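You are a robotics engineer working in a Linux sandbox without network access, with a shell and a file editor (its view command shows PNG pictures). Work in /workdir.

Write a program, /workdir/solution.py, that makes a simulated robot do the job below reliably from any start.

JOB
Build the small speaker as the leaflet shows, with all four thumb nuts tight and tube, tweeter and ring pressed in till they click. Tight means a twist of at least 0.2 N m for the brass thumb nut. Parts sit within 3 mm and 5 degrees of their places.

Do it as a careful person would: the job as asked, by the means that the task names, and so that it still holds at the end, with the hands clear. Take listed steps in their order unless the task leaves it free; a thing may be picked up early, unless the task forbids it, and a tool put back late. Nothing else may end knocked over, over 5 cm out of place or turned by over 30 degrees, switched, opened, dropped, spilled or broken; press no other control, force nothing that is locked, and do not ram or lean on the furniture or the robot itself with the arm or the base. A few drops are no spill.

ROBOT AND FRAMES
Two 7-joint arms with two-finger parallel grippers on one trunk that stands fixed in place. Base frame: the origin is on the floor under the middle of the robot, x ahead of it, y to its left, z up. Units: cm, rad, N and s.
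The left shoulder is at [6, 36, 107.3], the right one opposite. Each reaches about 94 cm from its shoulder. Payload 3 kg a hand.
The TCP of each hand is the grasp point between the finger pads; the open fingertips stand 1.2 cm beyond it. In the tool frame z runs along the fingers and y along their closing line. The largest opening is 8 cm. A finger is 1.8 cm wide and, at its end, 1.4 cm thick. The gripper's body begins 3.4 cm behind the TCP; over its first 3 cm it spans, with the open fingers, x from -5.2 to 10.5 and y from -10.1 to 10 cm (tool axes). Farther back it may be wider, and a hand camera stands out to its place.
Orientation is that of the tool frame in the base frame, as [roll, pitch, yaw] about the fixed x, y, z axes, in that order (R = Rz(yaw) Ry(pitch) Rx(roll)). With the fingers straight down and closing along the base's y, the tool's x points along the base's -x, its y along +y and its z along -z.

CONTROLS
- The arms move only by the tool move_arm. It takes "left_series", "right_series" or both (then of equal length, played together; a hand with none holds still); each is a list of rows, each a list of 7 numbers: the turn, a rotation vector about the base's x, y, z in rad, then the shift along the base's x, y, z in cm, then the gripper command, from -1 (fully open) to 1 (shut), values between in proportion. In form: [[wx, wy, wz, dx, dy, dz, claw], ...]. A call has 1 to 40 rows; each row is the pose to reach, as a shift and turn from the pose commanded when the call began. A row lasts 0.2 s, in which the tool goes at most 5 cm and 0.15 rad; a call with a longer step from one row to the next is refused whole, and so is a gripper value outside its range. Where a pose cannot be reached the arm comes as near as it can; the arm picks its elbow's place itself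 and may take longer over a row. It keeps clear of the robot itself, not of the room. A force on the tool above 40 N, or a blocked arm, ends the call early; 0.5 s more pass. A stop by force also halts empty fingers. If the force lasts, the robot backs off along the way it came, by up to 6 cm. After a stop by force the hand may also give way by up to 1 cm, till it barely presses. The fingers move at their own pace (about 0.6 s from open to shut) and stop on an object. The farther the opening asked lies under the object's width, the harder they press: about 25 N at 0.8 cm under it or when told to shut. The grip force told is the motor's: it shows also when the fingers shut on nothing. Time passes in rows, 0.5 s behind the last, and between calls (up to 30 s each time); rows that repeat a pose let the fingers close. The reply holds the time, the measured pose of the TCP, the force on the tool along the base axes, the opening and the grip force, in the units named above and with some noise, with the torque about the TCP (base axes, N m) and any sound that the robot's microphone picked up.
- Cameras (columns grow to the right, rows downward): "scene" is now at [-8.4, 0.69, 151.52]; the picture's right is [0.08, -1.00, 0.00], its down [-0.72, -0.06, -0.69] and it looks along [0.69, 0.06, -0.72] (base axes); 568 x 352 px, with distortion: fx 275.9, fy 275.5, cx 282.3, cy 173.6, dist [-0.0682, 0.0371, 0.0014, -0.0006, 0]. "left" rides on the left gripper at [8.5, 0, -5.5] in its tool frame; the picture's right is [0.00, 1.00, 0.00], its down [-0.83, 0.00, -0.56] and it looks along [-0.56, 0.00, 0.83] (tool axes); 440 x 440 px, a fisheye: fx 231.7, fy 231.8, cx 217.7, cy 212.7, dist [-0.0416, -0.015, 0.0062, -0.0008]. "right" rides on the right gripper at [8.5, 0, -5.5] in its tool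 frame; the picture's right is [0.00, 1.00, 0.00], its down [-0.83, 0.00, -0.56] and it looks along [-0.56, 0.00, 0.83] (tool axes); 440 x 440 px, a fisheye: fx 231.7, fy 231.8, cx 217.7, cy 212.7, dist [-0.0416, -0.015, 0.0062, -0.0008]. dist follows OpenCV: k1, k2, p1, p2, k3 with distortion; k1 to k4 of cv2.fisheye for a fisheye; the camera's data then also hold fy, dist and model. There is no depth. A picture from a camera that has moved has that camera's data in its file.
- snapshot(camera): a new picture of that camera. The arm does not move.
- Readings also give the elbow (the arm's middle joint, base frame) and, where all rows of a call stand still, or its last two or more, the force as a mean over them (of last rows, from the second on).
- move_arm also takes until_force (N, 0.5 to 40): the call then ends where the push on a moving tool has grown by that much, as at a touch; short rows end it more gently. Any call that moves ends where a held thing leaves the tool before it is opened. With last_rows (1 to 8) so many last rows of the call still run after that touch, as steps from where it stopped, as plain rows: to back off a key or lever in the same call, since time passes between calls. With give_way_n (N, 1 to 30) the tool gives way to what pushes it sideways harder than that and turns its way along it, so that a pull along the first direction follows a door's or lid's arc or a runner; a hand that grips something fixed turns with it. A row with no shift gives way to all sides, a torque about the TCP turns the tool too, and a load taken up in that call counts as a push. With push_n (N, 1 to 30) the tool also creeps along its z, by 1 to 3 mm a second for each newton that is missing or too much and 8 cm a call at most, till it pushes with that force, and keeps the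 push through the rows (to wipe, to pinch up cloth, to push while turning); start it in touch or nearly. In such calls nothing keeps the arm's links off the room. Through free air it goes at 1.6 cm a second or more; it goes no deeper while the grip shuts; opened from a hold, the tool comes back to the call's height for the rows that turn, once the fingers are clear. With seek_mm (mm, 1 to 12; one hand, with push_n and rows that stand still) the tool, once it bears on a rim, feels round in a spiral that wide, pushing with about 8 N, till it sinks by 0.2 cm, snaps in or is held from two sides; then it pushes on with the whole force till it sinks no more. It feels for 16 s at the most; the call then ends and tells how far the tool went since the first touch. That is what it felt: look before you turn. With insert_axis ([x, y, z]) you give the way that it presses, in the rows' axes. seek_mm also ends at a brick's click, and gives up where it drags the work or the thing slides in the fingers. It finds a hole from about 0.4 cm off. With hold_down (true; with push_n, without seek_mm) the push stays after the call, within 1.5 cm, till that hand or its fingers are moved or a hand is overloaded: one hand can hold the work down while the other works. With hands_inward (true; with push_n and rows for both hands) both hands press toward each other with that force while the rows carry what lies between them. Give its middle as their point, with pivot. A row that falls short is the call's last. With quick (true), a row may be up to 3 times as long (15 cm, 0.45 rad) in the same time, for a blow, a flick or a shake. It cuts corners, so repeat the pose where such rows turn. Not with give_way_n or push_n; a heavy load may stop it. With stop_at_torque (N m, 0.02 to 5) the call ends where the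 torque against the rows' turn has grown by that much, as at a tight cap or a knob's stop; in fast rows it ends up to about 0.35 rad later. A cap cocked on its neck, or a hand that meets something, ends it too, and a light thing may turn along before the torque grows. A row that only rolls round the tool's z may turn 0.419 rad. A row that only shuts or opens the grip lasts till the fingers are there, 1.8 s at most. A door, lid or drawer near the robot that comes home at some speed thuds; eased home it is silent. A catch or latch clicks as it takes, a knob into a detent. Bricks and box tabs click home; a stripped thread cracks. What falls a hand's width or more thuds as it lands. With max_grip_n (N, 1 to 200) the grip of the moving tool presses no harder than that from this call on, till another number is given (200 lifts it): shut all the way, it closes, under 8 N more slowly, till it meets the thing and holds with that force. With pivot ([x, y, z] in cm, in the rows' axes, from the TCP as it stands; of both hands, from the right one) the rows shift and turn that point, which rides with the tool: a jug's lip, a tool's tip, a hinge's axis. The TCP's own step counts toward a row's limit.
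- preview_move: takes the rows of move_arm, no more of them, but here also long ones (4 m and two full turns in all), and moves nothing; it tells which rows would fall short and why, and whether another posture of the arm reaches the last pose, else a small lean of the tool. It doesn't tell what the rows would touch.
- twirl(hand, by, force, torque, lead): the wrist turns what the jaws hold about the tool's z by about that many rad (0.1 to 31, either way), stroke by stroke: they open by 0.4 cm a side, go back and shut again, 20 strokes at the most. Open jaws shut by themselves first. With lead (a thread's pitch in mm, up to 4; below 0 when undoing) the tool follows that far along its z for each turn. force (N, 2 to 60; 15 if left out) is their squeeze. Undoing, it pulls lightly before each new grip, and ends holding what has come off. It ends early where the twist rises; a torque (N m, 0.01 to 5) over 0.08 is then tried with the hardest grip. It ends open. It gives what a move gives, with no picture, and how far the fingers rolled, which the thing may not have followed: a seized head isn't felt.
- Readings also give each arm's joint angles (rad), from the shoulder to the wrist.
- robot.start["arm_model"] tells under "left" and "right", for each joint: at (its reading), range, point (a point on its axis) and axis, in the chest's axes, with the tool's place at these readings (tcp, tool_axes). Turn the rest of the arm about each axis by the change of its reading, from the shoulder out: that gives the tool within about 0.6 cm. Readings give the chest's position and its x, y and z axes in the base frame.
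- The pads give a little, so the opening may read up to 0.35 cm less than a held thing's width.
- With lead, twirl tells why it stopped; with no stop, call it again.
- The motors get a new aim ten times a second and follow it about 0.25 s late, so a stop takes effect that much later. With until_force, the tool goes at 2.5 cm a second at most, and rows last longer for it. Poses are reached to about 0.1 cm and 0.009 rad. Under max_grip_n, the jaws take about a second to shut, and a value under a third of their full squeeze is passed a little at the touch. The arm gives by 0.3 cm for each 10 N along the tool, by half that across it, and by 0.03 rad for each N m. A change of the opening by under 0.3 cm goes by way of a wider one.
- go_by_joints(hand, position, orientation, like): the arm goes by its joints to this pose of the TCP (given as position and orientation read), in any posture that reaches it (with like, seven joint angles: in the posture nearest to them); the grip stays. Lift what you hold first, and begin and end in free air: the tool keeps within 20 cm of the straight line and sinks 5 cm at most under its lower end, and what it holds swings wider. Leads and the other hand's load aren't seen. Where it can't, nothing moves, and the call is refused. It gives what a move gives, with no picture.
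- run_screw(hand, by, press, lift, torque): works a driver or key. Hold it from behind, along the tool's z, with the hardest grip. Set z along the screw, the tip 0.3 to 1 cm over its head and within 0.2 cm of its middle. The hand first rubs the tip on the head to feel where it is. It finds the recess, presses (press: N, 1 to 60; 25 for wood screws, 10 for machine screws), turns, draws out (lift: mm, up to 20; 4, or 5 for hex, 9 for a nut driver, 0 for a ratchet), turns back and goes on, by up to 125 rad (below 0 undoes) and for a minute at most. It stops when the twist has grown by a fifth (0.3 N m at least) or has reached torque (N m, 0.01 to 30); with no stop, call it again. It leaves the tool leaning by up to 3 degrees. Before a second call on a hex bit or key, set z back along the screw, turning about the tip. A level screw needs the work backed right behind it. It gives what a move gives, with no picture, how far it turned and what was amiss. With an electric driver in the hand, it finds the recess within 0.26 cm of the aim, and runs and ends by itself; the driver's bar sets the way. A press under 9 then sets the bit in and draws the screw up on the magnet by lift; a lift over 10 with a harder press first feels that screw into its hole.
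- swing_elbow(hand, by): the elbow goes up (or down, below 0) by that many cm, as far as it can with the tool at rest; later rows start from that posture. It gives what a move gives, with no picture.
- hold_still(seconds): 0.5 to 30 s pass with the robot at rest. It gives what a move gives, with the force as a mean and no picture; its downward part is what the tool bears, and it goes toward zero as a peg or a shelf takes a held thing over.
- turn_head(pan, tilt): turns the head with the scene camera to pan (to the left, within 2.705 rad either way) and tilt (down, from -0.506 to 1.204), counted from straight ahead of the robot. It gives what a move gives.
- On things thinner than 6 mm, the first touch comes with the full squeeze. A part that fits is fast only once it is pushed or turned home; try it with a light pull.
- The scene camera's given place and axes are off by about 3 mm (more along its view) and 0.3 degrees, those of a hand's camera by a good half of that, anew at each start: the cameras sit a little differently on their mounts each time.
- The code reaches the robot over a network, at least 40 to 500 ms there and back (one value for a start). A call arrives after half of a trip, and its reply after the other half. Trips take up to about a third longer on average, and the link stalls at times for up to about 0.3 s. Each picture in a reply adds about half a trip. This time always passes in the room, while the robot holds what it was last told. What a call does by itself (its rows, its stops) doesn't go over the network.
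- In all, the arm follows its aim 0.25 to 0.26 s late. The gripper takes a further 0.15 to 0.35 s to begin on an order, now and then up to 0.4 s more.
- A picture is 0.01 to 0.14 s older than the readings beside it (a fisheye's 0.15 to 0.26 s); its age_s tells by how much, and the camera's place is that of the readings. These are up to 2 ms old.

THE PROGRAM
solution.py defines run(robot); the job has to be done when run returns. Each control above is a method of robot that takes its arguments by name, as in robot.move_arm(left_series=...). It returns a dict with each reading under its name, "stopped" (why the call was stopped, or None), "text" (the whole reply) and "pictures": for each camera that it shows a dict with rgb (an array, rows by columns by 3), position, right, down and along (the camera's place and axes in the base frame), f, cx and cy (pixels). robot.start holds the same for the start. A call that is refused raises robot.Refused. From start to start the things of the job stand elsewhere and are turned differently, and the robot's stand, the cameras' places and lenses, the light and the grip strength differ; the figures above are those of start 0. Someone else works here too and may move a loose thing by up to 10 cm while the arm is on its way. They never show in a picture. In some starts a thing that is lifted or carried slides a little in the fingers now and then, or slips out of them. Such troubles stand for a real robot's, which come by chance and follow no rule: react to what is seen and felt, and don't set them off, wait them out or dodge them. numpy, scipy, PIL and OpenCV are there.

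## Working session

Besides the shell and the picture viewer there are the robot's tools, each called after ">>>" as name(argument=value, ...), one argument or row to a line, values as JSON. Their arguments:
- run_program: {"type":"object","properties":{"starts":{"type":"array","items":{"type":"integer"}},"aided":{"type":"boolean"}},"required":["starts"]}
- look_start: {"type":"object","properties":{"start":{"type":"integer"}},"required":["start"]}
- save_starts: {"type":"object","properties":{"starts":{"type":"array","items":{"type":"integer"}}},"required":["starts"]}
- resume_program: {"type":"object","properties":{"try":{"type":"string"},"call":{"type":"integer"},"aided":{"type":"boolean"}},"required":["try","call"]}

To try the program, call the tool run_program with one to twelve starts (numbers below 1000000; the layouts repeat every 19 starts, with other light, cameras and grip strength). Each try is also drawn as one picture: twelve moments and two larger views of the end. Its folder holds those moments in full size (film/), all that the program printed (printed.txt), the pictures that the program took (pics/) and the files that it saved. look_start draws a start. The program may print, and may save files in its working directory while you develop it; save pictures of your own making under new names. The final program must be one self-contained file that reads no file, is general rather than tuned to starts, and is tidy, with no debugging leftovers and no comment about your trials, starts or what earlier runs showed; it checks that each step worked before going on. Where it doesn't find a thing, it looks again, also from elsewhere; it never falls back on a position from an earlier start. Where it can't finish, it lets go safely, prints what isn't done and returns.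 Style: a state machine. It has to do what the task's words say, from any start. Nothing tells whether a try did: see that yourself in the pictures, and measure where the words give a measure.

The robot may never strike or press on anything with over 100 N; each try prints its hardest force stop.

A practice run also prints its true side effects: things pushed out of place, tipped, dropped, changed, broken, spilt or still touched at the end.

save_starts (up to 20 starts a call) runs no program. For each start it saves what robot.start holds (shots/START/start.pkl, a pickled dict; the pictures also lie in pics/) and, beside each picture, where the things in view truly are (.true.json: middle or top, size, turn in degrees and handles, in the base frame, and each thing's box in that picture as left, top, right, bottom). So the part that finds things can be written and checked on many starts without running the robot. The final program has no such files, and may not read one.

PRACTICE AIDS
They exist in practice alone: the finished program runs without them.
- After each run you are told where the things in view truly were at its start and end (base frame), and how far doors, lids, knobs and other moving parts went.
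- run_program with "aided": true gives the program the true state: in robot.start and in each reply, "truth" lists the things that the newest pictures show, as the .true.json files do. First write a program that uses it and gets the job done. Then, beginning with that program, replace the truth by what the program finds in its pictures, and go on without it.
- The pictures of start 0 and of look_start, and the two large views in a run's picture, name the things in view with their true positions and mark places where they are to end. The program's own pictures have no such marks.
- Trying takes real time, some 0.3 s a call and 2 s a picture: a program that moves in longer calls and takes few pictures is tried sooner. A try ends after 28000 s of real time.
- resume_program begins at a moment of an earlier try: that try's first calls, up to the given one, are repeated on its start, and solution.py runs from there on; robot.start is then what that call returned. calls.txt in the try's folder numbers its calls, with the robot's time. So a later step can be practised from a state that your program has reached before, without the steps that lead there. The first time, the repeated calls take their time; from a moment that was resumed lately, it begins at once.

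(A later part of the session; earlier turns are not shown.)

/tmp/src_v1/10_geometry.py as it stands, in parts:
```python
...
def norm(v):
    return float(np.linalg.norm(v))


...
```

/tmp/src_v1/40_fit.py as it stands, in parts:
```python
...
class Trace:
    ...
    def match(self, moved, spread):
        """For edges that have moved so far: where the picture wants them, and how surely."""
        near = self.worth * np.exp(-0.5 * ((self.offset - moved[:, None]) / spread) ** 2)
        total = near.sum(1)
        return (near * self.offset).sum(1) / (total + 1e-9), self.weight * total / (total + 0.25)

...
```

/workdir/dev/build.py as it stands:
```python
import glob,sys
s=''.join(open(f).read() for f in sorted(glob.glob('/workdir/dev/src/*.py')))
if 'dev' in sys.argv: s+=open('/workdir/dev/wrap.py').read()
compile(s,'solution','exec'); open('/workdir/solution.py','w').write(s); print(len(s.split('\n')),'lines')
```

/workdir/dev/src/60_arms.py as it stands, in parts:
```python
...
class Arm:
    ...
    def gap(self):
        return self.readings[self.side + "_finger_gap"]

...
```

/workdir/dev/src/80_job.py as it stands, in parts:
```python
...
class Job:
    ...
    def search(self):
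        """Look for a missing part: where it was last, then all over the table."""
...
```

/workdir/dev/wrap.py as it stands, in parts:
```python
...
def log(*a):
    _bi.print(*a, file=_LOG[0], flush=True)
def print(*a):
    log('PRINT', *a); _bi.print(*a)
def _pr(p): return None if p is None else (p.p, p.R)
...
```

```bash
cd /workdir; sed -i "s/    log('PRINT', \*a); _bi.print(\*a)/    log('PRINT', *a)\n    if not hasattr(_bi, '_quiet') or str(a[0]).startswith(('The sp', 'Not done')): _bi.print(str(a[0])[:40] if hasattr(_bi, '_quiet') else a[0])/" dev/wrap.py; sed -i "s/if 'dev' in sys.argv: s+=open('\/workdir\/dev\/wrap.py').read()/if 'dev' in sys.argv: s+=open('\/workdir\/dev\/wrap.py').read()+'_bi._quiet=1\\\\n'/" dev/build.py; cat dev/build.py | sed -n 3p; for s in 2 9; do awk '/== carry .left pad/{f=1} f' runs/021_start$s/log.txt | head -22 | cut -c1-210; done
```

```text
if 'dev' in sys.argv: s+=open('/workdir/dev/wrap.py').read()+'_bi._quiet=1\n'
== carry [left pad] t147 cpu18
   80 t150 move_ l[15][  0.    -0.01   1.59   5.68 -18.33  10.73   1.  ] -> [77.08 14.07 89.27] F[ 0.2 -0.5 -1.3] T0.00 gap4.73/35 j7 0.39   
   81 t152 move_ l[7][-0.    0.    0.    0.09 -0.03 -3.03  1.  ] until_force=4 -> [77.27 13.92 86.29] F[-0.3 -0.1 -0.1] T0.01 gap4.73/34 j7 0.40   
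   82 pic 29 left
      load pad [77.57 13.95 83.29] yaw-180 tilt0.3 ERR [ 0.16  0.05 -0.1 ] tilt 0 dyaw 0 held [-0.28  0.04  3.  ] [-0. -0. -1.]
      cab True cabinet [77.24  5.57 73.74] yaw0 tilt0.1 ERR [ 0.03 -0.03 -0.06] tilt 0 dyaw 0
   83 t154 move_ l[2][ 0.    0.   -0.   -0.35  0.15 -0.4   1.  ] -> [76.9  14.17 85.98] F[-0.8  0.1 -0.3] T-0.02 gap4.73/35 j7 0.40   
== lay_in [left pad] t154 cpu18
   84 t156 move_ l[10][-0.01 -0.01 -0.    0.02 -0.1  -4.89  1.  ] until_force=4 -> [76.9  14.1  81.05] F[-0.3 -0.4 -0.5] T0.00 gap4.73/35 j7 0.40   
   85 t157 move_ l[1][ 0.    0.    0.    0.    0.    0.   -0.28] -> [76.89 14.12 81.05] F[-0.4 -0.2 -1.4] T0.00 gap5.11/0 j7 0.40   
== check [left pad] t157 cpu18
   86 t158 move_ l[2][ 0.    0.    0.    0.    0.    2.19 -0.28] -> [76.99 14.07 83.38] F[ 0.5  0.8 -0.3] T-0.01 gap5.11/0 j7 0.40   
   87 t161 move_ l[7][ 0.    0.01 -0.    3.22  0.01  7.98 -1.  ] -> [80.1  13.96 91.26] F[-0.3 -0.5 -0.3] T0.04 gap8.00/0 j7 0.36   
   88 pic 30 left
      cab True cabinet [77.23  5.85 73.74] yaw0 tilt0.1 ERR [ 0.02 -0.05 -0.06] tilt 0 dyaw 0
   89 t164 move_ l[13][ 0.    0.   -1.2  -1.07 -4.54  1.1  -1.  ] -> [79.03  9.46 92.27] F[-0.2  0.8  0.6] T-0.03 gap8.00/0 j7 -0.72   
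   90 pic 31 left
      cab True cabinet [77.23  5.84 73.74] yaw0 tilt0.0 ERR [ 0.02 -0.06 -0.06] tilt 0 dyaw 0
      sight True pad [76.99 14.07 74.94] yaw-0 tilt0.0 ERR [-0.11 -0.03 -0.05] tilt 0 dyaw -0
PRINT left pad: the part does not sit in its place
== recover [left pad] t164 cpu19
   91 t166 move_ l[3][ 0.  0.  0.  0.  0.  3. -1.] -> [78.96  9.51 95.29] F[-0.1 -0.4  0.4] T-0.03 gap8.00/0 j7 -0.73   
== carry [left pad] t182 cpu43
   72 t186 move_ l[16][ -0.    -0.     1.94  22.88 -10.74  10.48   1.  ] -> [71.52  0.86 89.06] F[ 0.3 -0.2 -0.5] T0.04 gap4.69/36 j7 0.62   
   73 t188 move_ l[6][-0.    0.    0.   -0.01 -0.1  -2.99  1.  ] until_force=4 -> [71.44  0.63 86.12] F[ 0.  -0.3  0.2] T-0.01 gap4.69/36 j7 0.63   
   74 pic 27 left
      load pad [71.56  0.64 83.3 ] yaw-180 tilt0.2 ERR [ 0.15 -0.06 -0.09] tilt 0 dyaw 0 held [-0.1   0.01  2.82] [-0. -0. -1.]
      cab True cabinet [71.57 -7.73 73.76] yaw0 tilt0.0 ERR [ 0.08 -0.03 -0.04] tilt 0 dyaw 0
   75 t190 move_ l[1][-0.    0.   -0.   -0.04  0.12 -0.44  1.  ] -> [71.51  0.82 85.65] F[0.1 0.  0.3] T0.01 gap4.69/36 j7 0.62   
== lay_in [left pad] t190 cpu43
   76 t193 move_ l[10][ 0.01 -0.01 -0.   -0.11 -0.07 -4.77  1.  ] until_force=4 -> [71.24  0.71 80.96] F[-0.8  0.3 -0.5] T0.01 gap4.69/36 j7 0.64   
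   77 t194 move_ l[1][ 0.    0.    0.    0.    0.    0.   -0.27] -> [71.22  0.71 80.95] F[0.3 0.3 0.3] T0.01 gap5.12/0 j7 0.64   
== check [left pad] t194 cpu43
   78 t196 move_ l[2][ 0.    0.    0.    0.    0.    2.31 -0.27] -> [71.23  0.68 83.16] F[0.2 0.8 0.1] T-0.02 gap5.12/0 j7 0.64   
   79 t198 move_ l[7][-0.    0.    0.    3.34  0.11  8.21 -1.  ] -> [74.79  0.89 91.4 ] F[-0.7  0.2 -0.5] T0.00 gap8.03/0 j7 0.58   
   80 pic 28 left
      cab True cabinet [71.52 -7.74 73.76] yaw0 tilt0.0 ERR [ 0.02 -0.04 -0.04] tilt 0 dyaw 0
   81 t202 move_ l[14][-0.   -0.   -1.4  -2.34 -5.04  0.97 -1.  ] -> [72.29 -4.17 92.36] F[ 0.7  0.2 -0.3] T0.01 gap8.03/0 j7 -0.67   
   82 pic 29 left
      cab True cabinet [71.52 -7.75 73.76] yaw0 tilt0.0 ERR [ 0.02 -0.05 -0.04] tilt 0 dyaw 0
      sight True pad [71.11  0.66 74.95] yaw0 tilt0.0 ERR [-0.09 -0.04 -0.04] tilt 0 dyaw 0
PRINT left pad: the part does not sit in its place
== recover [left pad] t202 cpu44
   83 t204 move_ l[3][ 0.  0.  0.  0.  0.  3. -1.] -> [72.25 -4.17 95.34] F[ 0.8  0.9 -0.7] T0.01 gap8.03/0 j7 -0.68   
```

```bash
cd /workdir/dev; cat > moves.py <<'E'
import re,glob,numpy as np
np.set_printoptions(precision=3,suppress=True,linewidth=200)
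V=lambda s:np.array(s.split(),float)
def moves(f):
    st=''
    for l in open(f):
        if l.startswith('=='): st=l.split()[1]
        m=re.match(r'   (\d+) t(\d+) move_ (\w)\[(\d+)\]\[(.*?)\](.*?)-> \[(.*?)\] F\[(.*?)\] T(\S+) gap(\S+)/(\S+) j7 (\S+)(.*)',l)
        if m: yield dict(n=int(m[1]),t=int(m[2]),h=m[3],rows=int(m[4]),row=V(m[5]),opt=m[6].strip(),p=V(m[7]),F=V(m[8]),gap=float(m[10]),stop='STOP' in m[13],st=st)
        elif 'twirl' in l: yield None
E
python - <<'E'
from moves import *
A=[]
for f in glob.glob('../runs/021_*/log.txt'):
    last={};lr={}
    for m in moves(f):
        if m is None: last={};lr={}; continue
        h=m['h']; r=None
        if h in last and not m['stop'] and not last[h]['stop'] and 'push' not in m['opt']+last[h]['opt']:
            r=m['p']-last[h]['p']-m['row'][3:6]
            if abs(r).max()>0.5: r=None
        d=np.linalg.norm(m['row'][3:6])
        if r is not None: A.append([d,'until' in m['opt'],m['rows'],*r,*(lr[h] if lr.get(h) is not None else [np.nan]*3),*m['row'][3:6],np.hypot(m['p'][0]-6,abs(m['p'][1]-(36 if h=='l' else -36)))])
        if d>0: lr[h]=r
        last[h]=m
A=np.array(A)
for lo,hi in((0,0.001),(0.001,0.15),(0.15,0.7),(0.7,2.5),(2.5,6),(6,15),(15,99)):
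  for u in (0,1):
    B=A[(A[:,0]>=lo)&(A[:,0]<hi)&(A[:,1]==u)]
    if len(B)<3: continue
    C=B[~np.isnan(B[:,6])]; print(lo,hi,u,len(B),'mean',B[:,3:6].mean(0),'sd',B[:,3:6].std(0),'lag',np.array([np.corrcoef(C[:,3+i],C[:,6+i])[0,1] for i in range(3)]))
f='../runs/021_start9/log.txt'; last=None; c=0; o=[]
for m in moves(f):
    if m['h']!='l': continue
    if last is not None: c=c+m['p']-last['p']-m['row'][3:6]; o.append('%s%s'%(c[:2].round(2),'S'*m['stop']))
    last=m
print(' '.join(o[:70]))
E
```

```text
0 0.001 0 156 mean [-0.001  0.    -0.012] sd [0.043 0.048 0.046] lag [-0.434 -0.397 -0.467]
0.001 0.15 0 37 mean [-0.018 -0.019  0.06 ] sd [0.064 0.103 0.077] lag [ 0.326  0.461 -0.031]
0.15 0.7 0 57 mean [0.001 0.004 0.005] sd [0.064 0.059 0.066] lag [-0.03  -0.311 -0.338]
0.15 0.7 1 37 mean [-0.009 -0.004  0.003] sd [0.069 0.063 0.061] lag [-0.353 -0.531 -0.327]
0.7 2.5 0 238 mean [-0.003  0.005  0.005] sd [0.072 0.082 0.082] lag [-0.306 -0.142 -0.53 ]
0.7 2.5 1 60 mean [ 0.002 -0.002 -0.003] sd [0.086 0.073 0.079] lag [-0.456 -0.53  -0.386]
2.5 6 0 398 mean [ 0.006 -0.006 -0.003] sd [0.083 0.087 0.078] lag [-0.54  -0.506 -0.333]
2.5 6 1 96 mean [ 0.003  0.006 -0.012] sd [0.08  0.082 0.083] lag [-0.529 -0.738 -0.664]
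6 15 0 278 mean [-0.003  0.007  0.006] sd [0.101 0.112 0.094] lag [-0.482 -0.549 -0.41 ]
15 99 0 225 mean [-0.008  0.003  0.001] sd [0.131 0.121 0.138] lag [-0.312 -0.264 -0.463]
[0.12 0.13] [ 0.15 -0.03] [0.03 0.01] [0.08 0.03] [0.08 0.03] [0.07 0.05] [-0.05  0.01] [ 0.08 -0.03] [ 0.16 -0.14] [ 0.16 -0.14] [ 0.27 -0.1 ] [ 0.19 -0.14] [ 0.15 -0.14] [ 0.2  -0.17] [ 0.18 -0.16] [ 0.25 -0.18] [ 0.26 -0.08] [ 0.19 -0.21] [ 0.3  -0.14] [ 0.14 -0.18] [ 0.12 -0.18] [ 0.13 -0.21] [ 0.35 -0.11] [ 0.19 -0.13] [ 0.15 -0.13] [ 0.18 -0.13] [ 0.32 -0.13] [ 0.24 -0.15] [ 0.04 -0.2 ] [ 0.24 -0.21] [ 0.28 -0.18] [ 0.24 -0.13] [ 0.3  -0.15] [ 0.2  -0.18] [ 0.19 -0.13] [ 0.11 -0.17] [ 0.13 -0.12] [ 0.15 -0.24] [ 0.25 -0.05] [ 0.3  -0.16] [ 0.18 -0.13] [ 0.2  -0.18] [ 0.22 -0.15] [ 0.23 -0.29] [ 0.12 -0.11] [ 0.19 -0.2 ] [ 0.27 -0.23] [ 0.17 -0.1 ] [ 0.26 -0.13] [ 0.24 -0.12] [ 0.27 -0.08] [ 0.27 -0.13] [ 0.27 -0.18] [ 0.26 -0.2 ] [ 0.19 -0.2 ] [ 0.13 -0.12] [ 0.21 -0.2 ] [ 0.25 -0.22] [ 0.23 -0.12] [ 0.13 -0.22] [ 0.17 -0.34] [ 0.22 -0.24] [ 0.27 -0.17] [ 0.23 -0.19] [ 0.23 -0.19] [ 0.11 -0.2 ]
```

```bash
cd /workdir/dev; cat > errs.py <<'E'
import re,glob,sys,collections,numpy as np
np.set_printoptions(precision=2,suppress=True,linewidth=200)
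D=collections.defaultdict(list)
for f in glob.glob('/workdir/runs/%s_*/log.txt'%sys.argv[1]):
    seen=set()
    for l in open(f):
        if l.startswith('=='): st=l.split()[1]; step=re.search(r'\[(.*)\]',l)[1]
        m=re.match(r'\s+(sight|load|cab) (?:True |None )?(\w+) .*ERR \[(.*?)\]',l)
        if m and (step,st,m[1]) not in seen:
            seen.add((step,st,m[1])); D[m[1],m[2],st if m[1]!='cab' else st+':'+(step.split() or [''])[-1]*(st=='carry')].append(np.array(m[3].split(),float))
for k in sorted(D): A=np.array(D[k]); print(*k,len(A),A.mean(0),A.std(0),abs(A).max(0))
E
python errs.py 021; cat > cut.sh <<'E'
#!/bin/bash
# cut.sh run start 'regex' n [skip]
awk "/$3/{c++} c>${5:-0}" /workdir/runs/$1_start$2/log.txt | head -$4 | sed -E 's/ +/ /g; s/\[ /[/g; s/move_ //; s/the force on the tool changed by as much as was asked/force/; s/until_force/uf/; s/-?0\. /0 /g; s/ T-?0\.0[0-4]//' | cut -c1-${W:-190}
E
chmod +x cut.sh; ./cut.sh 021 4 '== pick .baffle' 42
```

```text
cab cabinet carry:baffle 2 [-0.01  0.03 -0.04] [0.09 0.11 0.01] [0.1  0.14 0.05]
cab cabinet carry:board 12 [ 0.04 -0.   -0.05] [0.05 0.05 0.01] [0.11 0.12 0.06]
cab cabinet carry:gasket 3 [ 0.13  0.06 -0.04] [0.03 0.07 0.01] [0.18 0.11 0.05]
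cab cabinet carry:nut 5 [-0.03  0.06 -0.03] [0.06 0.12 0.01] [0.12 0.19 0.03]
cab cabinet carry:pad 18 [ 0.05  0.02 -0.04] [0.05 0.05 0.01] [0.13 0.1  0.06]
cab cabinet carry:ring 1 [ 0.02  0.19 -0.03] [0. 0. 0.] [0.02 0.19 0.03]
cab cabinet carry:tube 1 [ 0.12  0.08 -0.02] [0. 0. 0.] [0.12 0.08 0.02]
cab cabinet carry:tweeter 1 [ 0.    0.16 -0.03] [0. 0. 0.] [0.   0.16 0.03]
cab cabinet carry:woofer 4 [ 0.04  0.04 -0.03] [0.08 0.05 0.01] [0.13 0.1  0.04]
cab cabinet check: 48 [ 0.03  0.02 -0.04] [0.05 0.06 0.01] [0.16 0.17 0.06]
cab cabinet search: 4 [ 0.04  0.01 -0.04] [0.02 0.09 0.01] [0.06 0.16 0.05]
cab cabinet slide_cabinet: 15 [ 0.04 -0.02 -0.04] [0.05 0.06 0.01] [0.14 0.12 0.06]
cab cabinet survey: 12 [ 0.04 -0.01 -0.06] [0.03 0.04 0.02] [0.09 0.08 0.09]
load baffle carry 2 [-0.01 -0.06  0.03] [0.04 0.01 0.06] [0.05 0.07 0.08]
load board carry 12 [0.08 0.02 0.  ] [0.06 0.04 0.08] [0.2  0.08 0.14]
load board set_down 4 [ 0.07  0.02 -0.01] [0.05 0.07 0.03] [0.13 0.14 0.05]
load gasket carry 3 [ 0.05  0.02 -0.02] [0.08 0.03 0.05] [0.17 0.06 0.07]
load nut carry 5 [-0.02 -0.   -0.03] [0.03 0.04 0.04] [0.05 0.07 0.11]
load nut set_down 3 [-0.01 -0.   -0.1 ] [0.07 0.06 0.12] [0.1  0.07 0.27]
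load pad carry 18 [ 0.17  0.03 -0.1 ] [0.05 0.03 0.06] [0.28 0.08 0.21]
load ring carry 1 [ 0.04  0.02 -0.05] [0. 0. 0.] [0.04 0.02 0.05]
load tube carry 1 [ 0.11 -0.01 -0.16] [0. 0. 0.] [0.11 0.01 0.16]
load tweeter carry 1 [ 0.05 -0.01  0.07] [0. 0. 0.] [0.05 0.01 0.07]
load woofer carry 4 [0.07 0.07 0.03] [0.04 0.02 0.05] [0.12 0.08 0.1 ]
sight baffle locate 2 [ 0.01 -0.04  0.07] [0.05 0.02 0.01] [0.06 0.05 0.08]
sight board check 11 [-0.02  0.01  0.04] [0.04 0.05 0.05] [0.11 0.09 0.09]
sight board locate 12 [ 0.    0.01 -0.01] [0.04 0.05 0.03] [0.1  0.09 0.07]
sight gasket locate 4 [0.01 0.   0.07] [0.04 0.01 0.02] [0.07 0.02 0.1 ]
sight nut locate 6 [ 0.01  0.   -0.04] [0.07 0.03 0.05] [0.13 0.04 0.07]
sight pad check 14 [-0.1  -0.01 -0.06] [0.06 0.05 0.07] [0.2  0.11 0.3 ]
sight pad locate 18 [ 0.   -0.01 -0.05] [0.04 0.04 0.02] [0.07 0.11 0.11]
sight ring locate 1 [0.03 0.07 0.01] [0. 0. 0.] [0.03 0.07 0.01]
sight tube check 1 [ 0.09  0.03 -0.09] [0. 0. 0.] [0.09 0.03 0.09]
sight tube locate 1 [ 0.06  0.02 -0.04] [0. 0. 0.] [0.06 0.02 0.04]
sight tweeter locate 1 [ 0.07 -0.03  0.01] [0. 0. 0.] [0.07 0.03 0.01]
sight woofer locate 4 [ 0.07  0.   -0.04] [0.04 0.04 0.01] [0.13 0.06 0.06]
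== pick [baffle] t275 cpu46
 126 t278 l[2][0 0 0 0.01 0 -2.06 0.21] -> [53.9 2.21 78.85] F[0.1 -1.4 0.1] gap3.18/0 j7 -0.46 
 127 t280 l[6][0 0 0 -0.08 0.08 -2.99 0.21] uf=4 -> [53.72 2.26 75.84] F[0.3 -0.9 -0.3] gap3.18/0 j7 -0.43 
 128 t281 l[1][0 0 0 0 0 0 1.] -> [53.74 2.27 75.87] F[-0.3 -0.2 -0.5] gap1.95/33 j7 -0.44 
 129 t282 l[3][0 0 0 0 0 2. 1.] -> [53.81 2.35 77.76] F[0.1 0.2 -2.6] gap1.95/33 j7 -0.46 
== carry [baffle] t282 cpu46
 130 t285 l[10][-0.01 -0.01 0 17.48 -0.2 9.91 1. ] -> [71.24 2.17 87.79] F[0.7 -0.5 -1.6] gap1.95/34 j7 -0.80 
 131 t286 l[2][0 0 0 0.05 -0.02 -0.82 1. ] uf=4 -> [71.28 2.16 86.87] F[-0.4 -0.5 -1.1] gap1.95/33 j7 -0.79 
 132 pic 45 left
 load baffle [76.56 2.13 85.52] yaw-0 tilt0.7 ERR [-0.05 -0.07 -0.03] tilt 1 dyaw -0 held [-0.03 5.27 1.35] [0 -0.01 -1. ]
 cab True cabinet [76.41 2.24 73.75] yaw-2 tilt0.1 ERR [-0.1 0.14 -0.05] tilt 0 dyaw -2
 133 t288 l[1][0 0.01 -0.03 -0.22 0.23 -0.19 1. ] -> [71.08 2.28 86.6 ] F[-0.7 0.3 -2.6] gap1.95/33 j7 -0.82 
== insert [baffle] t288 cpu46
 134 t290 l[13][0.01 0 0 -0.02 0.11 -3.82 1. ] uf=4 -> [71.11 2.28 86.19] F[0.7 -0.5 -2.6] gap1.95/33 j7 -0.82 STOP stopped in row 4 (left hand): force; the commanded pose now lies on the ro
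 135 t291 l[12][0.01 0 0 -0.05 0.11 -3.41 1. ] uf=4 -> [71.11 2.27 86.18] F[-0.3 -0.3 -1.4] gap1.95/33 j7 -0.82 STOP stopped in row 2 (left hand): force; the commanded pose now lies on the r
 136 t296 l[2][0 0 0 0 0 0 1.] push_n=5 seek_mm=3 -> [71.09 2.28 85.03] F[0.7 1.1 0 ] gap1.95/33 j7 -0.79 STOP stopped in row 2 (left hand): it sank and bears again, or is held from two side
 137 t298 l[8][0.07 0.05 -0.03 0 0 -2.25 1. ] uf=4 -> [71.1 2.21 84.58] F[0.8 -2.2 -2.6] T0.12 gap1.95/33 j7 -0.79 STOP stopped in row 4 (left hand): force; the commanded pose now lies on th
 138 t299 l[7][0.05 0.03 -0.03 -0.01 0.07 -1.8 1. ] uf=4 -> [71.15 2.22 84.58] F[1.3 -0.5 -1. ] T0.14 gap1.95/33 j7 -0.80 STOP stopped in row 3 (left hand): force; the commanded pose now lie
PRINT baffle: the part does not go down into its place
== recover [baffle] t299 cpu46
 139 t300 l[3][0 0 0 0 0 3. 1.] -> [71.11 2.21 87.7 ] F[0 -0.7 -1.4] T0.06 gap1.95/33 j7 -0.82 
== carry [baffle] t300 cpu46
 140 t302 l[3][0.03 0.02 -0.01 0.03 0.23 0.05 1. ] -> [71.1 2.51 87.64] F[-0.3 -0.2 -1.8] gap1.95/33 j7 -0.84 
 141 t303 l[2][0 0 0 0.04 -0.07 -0.59 1. ] uf=4 -> [71.06 2.34 86.97] F[0.1 -0.6 -2.6] gap1.95/33 j7 -0.83 
 142 pic 46 left
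 load baffle [76.31 2.14 85.51] yaw-2 tilt3.3 ERR [0.01 -0.04 -0.04] tilt 3 dyaw -1 held [-0.04 5.27 1.41] [0.05 0 -1. ]
 cab True cabinet [76.63 2.13 73.75] yaw-0 tilt0.1 ERR [0.22 0.03 -0.05] tilt 0 dyaw -0
 143 t305 l[3][0.06 -0.01 0.02 0.28 -0.19 0.77 1. ] -> [71.49 2.27 87.81] F[0.3 0 -1.6] gap1.95/33 j7 -0.80 
 144 t306 l[2][-0.01 0 0 -0.15 -0.12 -0.77 1. ] uf=4 -> [71.28 2.07 87.05] F[0.6 -0.4 -1.2] gap1.95/33 j7 -0.80 
 145 pic 47 left
 load baffle [76.55 2.03 85.64] yaw-1 tilt0.2 ERR [-0.05 -0.06 -0.01] tilt 0 dyaw -1 held [-0.04 5.27 1.41] [0.05 0 -1. ]
 cab True cabinet [76.51 2.22 73.75] yaw-1 tilt0.1 ERR [0.1 0.13 -0.05] tilt 0 dyaw -1
 146 t308 l[2][0 0 -0.02 -0.16 0.2 -0.44 1. ] -> [71.11 2.27 86.7 ] F[-0.2 0.1 -1.4] gap1.95/33 j7 -0.81 
== insert [baffle] t308 cpu47
 147 t309 l[14][0 0 0 0.01 0 -3.99 1. ] uf=4 -> [71.13 2.39 86.18] F[0.8 -0.9 -0.6] gap1.95/33 j7 -0.81 STOP stopped in row 4 (left hand): force; the commanded pose now lies on the row's lin
 148 t311 l[12][0 0 0 -0.01 -0.12 -3.47 1. ] uf=4 -> [71.14 2.36 86.17] F[1.6 -0.9 0 ] gap1.95/33 j7 -0.81 STOP stopped in row 2 (left hand): force; the commanded pose now lies on the row's 
 149 t318 l[2][0 0 0 0 0 0 1.] push_n=5 seek_mm=3 -> [71.05 2.21 83.17] F[0.4 -2. -1.9] T-0.05 gap1.95/33 j7 -0.79 STOP stopped in row 2 (left hand): it sank and bears again, or is held from
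 150 t319 l[2][0 0 -0.01 0 0 -0.46 1. ] uf=4 -> [71.1 2.19 83.17] F[-0.7 -0.3 -0.1] gap1.95/33 j7 -0.79 STOP stopped in row 2 (left hand): force; the commanded pose now lies on the row's lin
 151 t321 l[1][0 0 0 0 0 0 0.31] -> [71.09 2.18 83.17] F[-0.4 1.2 0.8] gap2.77/0 j7 -0.80 
== check [baffle] t321 cpu47
 152 t322 l[2][0 0 0 0 0 1.98 0.31] -> [71.21 2.25 85.11] F[-0.5 0 -0.5] gap2.77/0 j7 -0.81 
 153 t324 l[7][-0.05 0.01 0 5.2 -3.02 5.54 -1. ] -> [76.16 -0.87 90.74] F[0.1 -0.4 0.3] gap8.00/0 j7 -0.94 
```

```bash
cd /workdir; wc -l dev/src/*.py
```

```text
   99 dev/src/10_geometry.py
  184 dev/src/20_solids.py
  169 dev/src/30_views.py
  143 dev/src/40_fit.py
  163 dev/src/50_search.py
  133 dev/src/60_arms.py
  207 dev/src/70_bench.py
  256 dev/src/75_plans.py
  503 dev/src/80_job.py
 1857 total
```

```bash
cd /workdir; cat dev/src/60_arms.py dev/src/70_bench.py
```

```text
# ---------------------------------------------------------------- the arms

REACH = 71.2  # cm from the shoulder to the wrist, a little short of the stretched arm
ROLL = 2.6  # rad that the last joint is asked to turn to either side


class Trouble(Exception):
    """A step did not go as it should."""


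def tool_pose(p, yaw=0.0, lean=(0, 0, 0)):
    """Fingers down, turned by yaw, then leaned by a level rotation vector."""
    return Pose(p, turn(lean) @ turn(UP * yaw) @ DOWN)


class Arm:
    """One arm with its gripper and its camera."""

    def __init__(self, robot, readings, side):
        self.robot = robot
        self.readings = readings
        self.side = side
        self.sign = 1 if side == "left" else -1
        self.shoulder = np.array([6.0, 36.0 * self.sign, 107.3])
        self.camera = Camera()
        self.opening = 8.0
        self.load = None
        self.held = None
        self.rest = tool_pose([42, 40 * self.sign, 108])

    @property
    def pose(self):
        roll, pitch, yaw = self.readings[self.side + "_orientation"]
        return Pose(self.readings[self.side + "_position"], turn(UP * yaw) @ turn(EY * pitch) @ turn(EX * roll))

    @property
    def gap(self):
        return self.readings[self.side + "_finger_gap"]

    @property
    def force(self):
        return np.array(self.readings[self.side + "_force"], float)

    def call(self, control, **arguments):
        reply = getattr(self.robot, control)(**arguments)
        self.readings.update((key, value) for key, value in reply.items() if key != "pictures")
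        sounds = str(reply.get("heard", ""))
        self.readings["clicks"] += sounds.count("snap") - sounds.count("pop")
        if self.load and (self.gap < self.load.kind.width - 0.7 or "left the tool" in str(reply.get("stopped"))):
            part, self.load = self.load, None
            part.last_seen = self.pose.p
            raise Trouble(f"the {part.kind.name} slipped out of the fingers")
        return reply

    def lean_and_yaw(self, pose):
        """The tool's lean, and its yaw as the wrist has to turn for it."""
        lean = swing(-UP, pose.axis)
        middle = -0.95 * self.sign
        return lean, middle + wrap(Pose(R=turn(-lean) @ pose.R @ DOWN).yaw - middle)

    def wrist(self, pose):
        """The place of the wrist's joint, which lies beside the tool's axis, toward the shoulder."""
        back = pose.p - 20.7 * pose.axis
        return back + 8.8 * unit((self.shoulder - back) @ (np.eye(3) - np.outer(pose.axis, pose.axis)))

    def spare_reach(self, pose):
        return REACH - np.linalg.norm(self.wrist(pose) - self.shoulder, axis=-1)

    def bearing(self, point):
        return math.atan2(point[1] - self.shoulder[1], point[0] - self.shoulder[0])

    def middle_yaw(self, point):
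        """The tool's yaw at this point when the last joint stands in the middle of its range."""
        return self.bearing(point) - self.sign * math.pi / 4

    def reaches(self, pose):
        return self.spare_reach(pose) > 0 and abs(self.lean_and_yaw(pose)[1] - self.middle_yaw(pose.p)) < ROLL + 0.1

    def within_reach(self, pose):
        while self.spare_reach(pose) < 1 and norm(flat(self.shoulder - pose.p)) > 30:
            pose = pose.shifted(unit(flat(self.shoulder - pose.p)))
        return pose

    def way(self, start, goals, pace=4.0):
        """Poses from the start through the goals, one for each row."""
        poses = []
        for a, b in zip([start, *goals], goals):
            (lean_a, yaw_a), (lean_b, yaw_b) = self.lean_and_yaw(a), self.lean_and_yaw(b)
            angle = norm(lean_b - lean_a) + abs(yaw_b - yaw_a)
            count = max(1, math.ceil(max(norm(b.p - a.p) / pace, angle / min(0.14, pace / 8)) - 0.01))
            poses += [tool_pose(a.p + (b.p - a.p) * s, yaw_a + (yaw_b - yaw_a) * s, lean_a + (lean_b - lean_a) * s)
                      for s in np.arange(1, count + 1) / count]
        return poses

    def row(self, rotation=(0, 0, 0), shift=(0, 0, 0)):
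        return [float(value) for value in (*rotation, *shift, 1 - self.opening / 4)]

    def rows(self, poses):
        """As many of the poses as one call takes."""
        start = self.pose
        near = itertools.takewhile(lambda pose: start.angle_to(pose) < 2.9, poses[:40])
        return [self.row(turn_of(pose.R @ start.R.T), pose.p - start.p) for pose in near]

    def play(self, rows, **options):
        return self.call("move_arm", **{self.side + "_series": rows}, **options)

    def move(self, *goals, pace=4.0, rest=0, **options):
        """Go through the goals; gives why the move was stopped, or None."""
        poses = self.way(self.pose, goals, pace)
        poses += poses[-1:] * rest
        while True:
            rows = self.rows(poses)
            stopped = self.play(rows, **options)["stopped"]
            poses = poses[len(rows):]
            if stopped or not poses:
                return stopped

    def feel(self, goal, pace=0.5, force=4):
        """Go toward the goal till something is touched."""
        return self.move(goal, pace=pace, until_force=force)

    def roll_rows(self, angle, shift=(0, 0, 0)):
        count = math.ceil(abs(angle) / 0.4)
        return [self.row(self.pose.axis * angle * (k + 1) / count, shift) for k in range(count)]

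    def grip(self, opening, **options):
        self.opening = min(8.0, max(0.0, opening))
        self.play([self.row()], **options)

    def look(self):
        return View(self.call("snapshot", camera=self.side)["pictures"][self.side], self.camera, self.gap)


# ---------------------------------------------------------------- what is known of the bench

class Terrain:
    """The heights of the table and of the given bodies, on a grid in the frame of the mat."""

    CELL = 0.25
    HALF = np.array([50.0, 65.0])

    def __init__(self, mat, bodies):
        self.mat = mat
        x, y = np.meshgrid(*(np.arange(-h, h, self.CELL, np.float32) for h in self.HALF), indexing="ij")
        leaflet = np.clip((x - MAT.high[0] - 3.5) * 2, 0, 29) * (abs(y) < 24)
        heights = (mat.p[2] + MAT.low[2] + leaflet).astype(np.float32)
        for solid, pose in [(MAT, mat), *bodies]:
            cells = self._cells(pose(list(itertools.product(*zip(solid.low, solid.high)))))
            patch = tuple(slice(c.min(), c.max() + 1) for c in cells)
            eye = pose(solid.middle) + UP * 500
            rays = unit(mat(np.c_[x[patch].ravel(), y[patch].ravel(), 0 * x[patch].ravel()]) - eye)
            tops = eye[2] + rays[:, 2] * solid.cast(pose.local(eye), rays @ pose.R)[0]
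            heights[patch] = np.maximum(heights[patch], tops.reshape(x[patch].shape))
        self.maps = {0: heights}

    def _cells(self, points):
        places = np.clip(self.mat.local(points)[..., :2] + self.HALF, 0, 2 * self.HALF - self.CELL)
        return tuple(np.moveaxis(np.round(places / self.CELL).astype(int), -1, 0))

    def height(self, points, margin=0.0):
        """The highest ground within the margin of each point; with a margin below 0, the lowest."""
        cells = round(margin / self.CELL)
        if cells not in self.maps:
            disc = cv2.getStructuringElement(cv2.MORPH_ELLIPSE, (2 * abs(cells) + 1,) * 2)
            self.maps[cells] = (cv2.dilate if cells > 0 else cv2.erode)(self.maps[0], disc)
        return self.maps[cells][self._cells(points)]

    def room(self, points, margin):
        return (points[..., 2] - self.height(points, margin)).min(-1)

    def grid(self, middle, half, cell):
        """Points on the ground about the middle."""
        runs = (np.arange(-h, h + cell / 2, cell) for h in np.broadcast_to(half, 2))
        points = middle + np.stack(np.meshgrid(*runs, [0.0], indexing="ij"), -1)[:, :, 0] @ self.mat.R.T
        points[..., 2] = self.height(points)
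        return points


class Part:
    """A loose part; its pose is None while it has not been found."""

    def __init__(self, kind):
        self.kind = kind
        self.pose = None
        self.last_seen = None


class Step:
    """A step of the leaflet: a kind of part and its place in the cabinet's frame."""

    def __init__(self, name, x, y, z):
        self.kind = KINDS[name]
        self.place = Pose([x, y, z])
        self.done = False
        self.title = " ".join([["right", "left"][y > 0]] * (y != 0) + [["front", "rear"][x > 0]] * (name == "nut") + [name])

    def misfit(self, cabinet, pose):
        """How far a part at this pose is from its place: 1 at 3 mm or at 5 degrees."""
        off = (cabinet @ self.place).inverse() @ pose
        middle = self.kind.solid.middle
        angle = max(off.tilt, 0 if self.kind.round else abs(wrap(off.yaw, self.kind.period)))
        return max(norm(off(middle) - middle) / 0.3, angle / math.radians(5))


def leaflet():
    bays = (BAY_Y, -BAY_Y)
    return [Step("board", 0, 0, 1.6), *[Step("pad", 0, y, FLOOR) for y in bays], Step("baffle", 0, 0, RIM),
            *[Step("gasket", 0, -y, 8.9) for y in bays], *[Step("woofer", 0, y, 5.83) for y in bays],
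            *[Step("nut", -x, -y, 10.08) for x, y in STUDS], Step("tube", TUBE_X, 0, 5.3),
            Step("tweeter", TWEETER_X, 0, 7.3), Step("ring", TWEETER_X, 0, 9.82)]


CLOSED_CABINET = Solid(
    *CABINET.shapes[:2], *[(*shape[:4], shape[4] + RIM, shape[5] + RIM, *shape[6:]) for shape in BAFFLE.shapes[:5]],
    *[rod(STEEL, 0.3, RIM, STUD_TOP, x, y) for x, y in STUDS], step=0.4)
TABLE = np.array([24.0, 49.0])  # how far from the mat's middle parts are looked for
ON_GROUND = stiffness((1.0, 1.0, 0.003), (0.0005, 0.0005, 0.3))


class Bench:
    """The mat, the cabinet with what has been fitted, and the loose parts."""

    def __init__(self):
        self.mat = None
        self.cabinet = None
        self.steps = leaflet()
        self.parts = [Part(step.kind) for step in self.steps]

    def loose(self, name):
        return [part for part in self.parts if part.kind.name == name]

    def part_for(self, step):
        """A part for this step: one that is still to be found, else the outermost on the step's side."""
        return min(self.loose(step.kind.name),
                   key=lambda part: -self.cabinet.local(part.pose.p)[1] * step.place.p[1] if part.pose else -np.inf)

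    @property
    def closed(self):
        return not self.loose("baffle")

    @property
    def housing(self):
        return CLOSED_CABINET if self.closed else CABINET

    def bodies(self, *without):
        """(solid, pose) of the housing first, then of the fitted and the loose parts."""
        inside = ("board", "pad", "baffle") if self.closed else ()
        return ([(self.housing, self.cabinet)]
                + [(s.kind.solid, self.cabinet @ s.place) for s in self.steps if s.done and s.kind.name not in inside]
                + [(part.kind.solid, part.pose) for part in self.parts if part.pose and part not in without])

    def carries(self, part):
        """Whether the part lies in or on the cabinet."""
        return (abs(self.cabinet.local(part.pose(part.kind.solid.middle))) < CABINET.high)[:2].all()

    def terrain(self, *without):
        return Terrain(self.mat, self.bodies(*without))

    def find_from_afar(self, view):
        """Find the baffle by its two large holes, then the cabinet and the mat; False if they don't show."""
        found = []
        grey = view.rgb.min(2)
        for level in range(70, 220, 20):
            contours, tree = cv2.findContours((grey > level).astype(np.uint8), cv2.RETR_CCOMP, cv2.CHAIN_APPROX_NONE)
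            holes = [(cv2.moments(c), tree[0, k, 3]) for k, c in enumerate(contours) if tree[0, k, 3] >= 0]
            holes = [(view.rays([m["m10"] / m["m00"], m["m01"] / m["m00"]]), k) for m, k in holes if 35 < m["m00"] < 500]
            for (a, j), (b, k) in itertools.combinations(holes, 2):
                a, b = a / -a[2], b / -b[2]
                depth = 2 * BAY_Y / norm(a - b)
                if j == k and 40 < depth < 120:
                    middle = view.pose.p + depth * (a + b) / 2 - UP * BAFFLE.high[2]
                    pose = standing(middle, wrap(math.atan2(b[0] - a[0], a[1] - b[1]), math.pi))
                    pose = fit(BAFFLE, pose, [view], belief=LEVEL)
                    found.append((edge_support(BAFFLE, pose, [view]), pose))
        support, baffle = max(found, key=lambda pair: pair[0], default=(0, None))
        if support < 0.45:
            return False
        others = [(BAFFLE, baffle)]
        turns = [baffle.R @ turn(UP * a) for a in (-0.15, 0, 0.15)]
        for solid, behind in ((CABINET, (15, 21)), (MAT, (5, 12))):
            best = max((best_pose(solid, turns, baffle([x, y, solid.low[2] - MAT.high[2]]), [view], others, radius=5,
                                  heights=(0,), keep=1, belief=ON_GROUND, grain=0.7) for x in behind for y in (-6, 0, 6)),
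                       key=lambda sighting: sighting.score)
            if best.edges < 0.3:
                return False
            others.append((solid, best.pose))
        self.loose("baffle")[0].pose, self.cabinet, self.mat = (pose for _, pose in others)
        return True

    def settle(self, part, sighting, views):
        """The part's pose, laid flat on the ground below it where the pictures allow that."""
        solid, pose = part.kind.solid, sighting.pose
        if pose.tilt > 2.4 and part.kind.colour in (RED, BLUE):
            pose = pose @ Pose(UP * solid.high[2], turn(EX * math.pi))
        if 0.3 < pose.tilt < math.pi - 0.3:
            return pose
        R = pose.turned(swing(pose.axis, UP * np.sign(pose.axis[2]))).R
        ground = self.terrain(part)
        outline = resting(solid, R, flat(sighting.middle))(solid.creases[0])
        rise = ground.height(outline) - outline[:, 2]
        even = np.ptp(ground.height(outline)) < 0.1
        best, least = pose, sighting.score - abs(sighting.score) * (0.2 if even else 0.04)
        for z in {round(float(rise.max()), 2), round(float(ground.height(sighting.middle)), 2)}:
            lying = resting(solid, R, np.append(sighting.middle[:2], z))
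            level = Sighting(solid, fit(solid, lying, views, self.bodies(part), ON_GROUND), views, self.bodies(part))
            if level.score > least:
                best, least = level.pose, level.score
        return best

    def hints(self, kind, views, middle, half, on_top):
        """Spots worth a closer look: beside the known things or, with on_top, also on the cabinet and the baffle."""
        bodies = self.bodies()
        small = [part.pose for part in self.parts if part.kind.solid is not BAFFLE]
        ground = Terrain(self.mat, [(solid, pose) for solid, pose in bodies if on_top and pose not in small])
        grid = ground.grid(middle, half, 0.5)
        open_ground = np.ones(grid.shape[:2], bool)
        for solid, pose in bodies:
            if not on_top or pose in small or solid is kind.solid:
                open_ground &= (abs(pose.local(grid) - solid.middle) > solid.high - solid.middle + [0.4, 0.4, 2]).any(2)
        return blobs(kind, views, grid, open_ground, bodies)

    def find_parts(self, views, middle, half, kinds, on_top=False):
        """Look in the views for the missing parts of these kinds, up to half from the middle."""
        for kind in kinds:
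            missing = [part for part in self.loose(kind.name) if not part.pose]
            if not missing:
                continue
            others = self.bodies()
            found = []
            for spot in self.hints(kind, views, middle, half, on_top)[:len(missing) + (3 if kind.colour in VIVID else 10)]:
                near = sorted((view for view in views if view.shows(spot[None] + UP, others)[0]),
                              key=lambda view: norm(view.pose.p - spot))
                if near and sum(sighting.good for sighting, _ in found) < len(missing):
                    sighting = identify(kind, spot, near[:3], others, thorough=False)
                    if sighting.fair and all(norm(sighting.middle - s.middle) > 0.8 * kind.width for s, _ in found):
                        found.append((sighting, sighting.edges + sighting.colour))
            for part, (sighting, _) in zip(missing, sorted(found, key=lambda pair: -pair[1])):
                part.pose = sighting.pose
```

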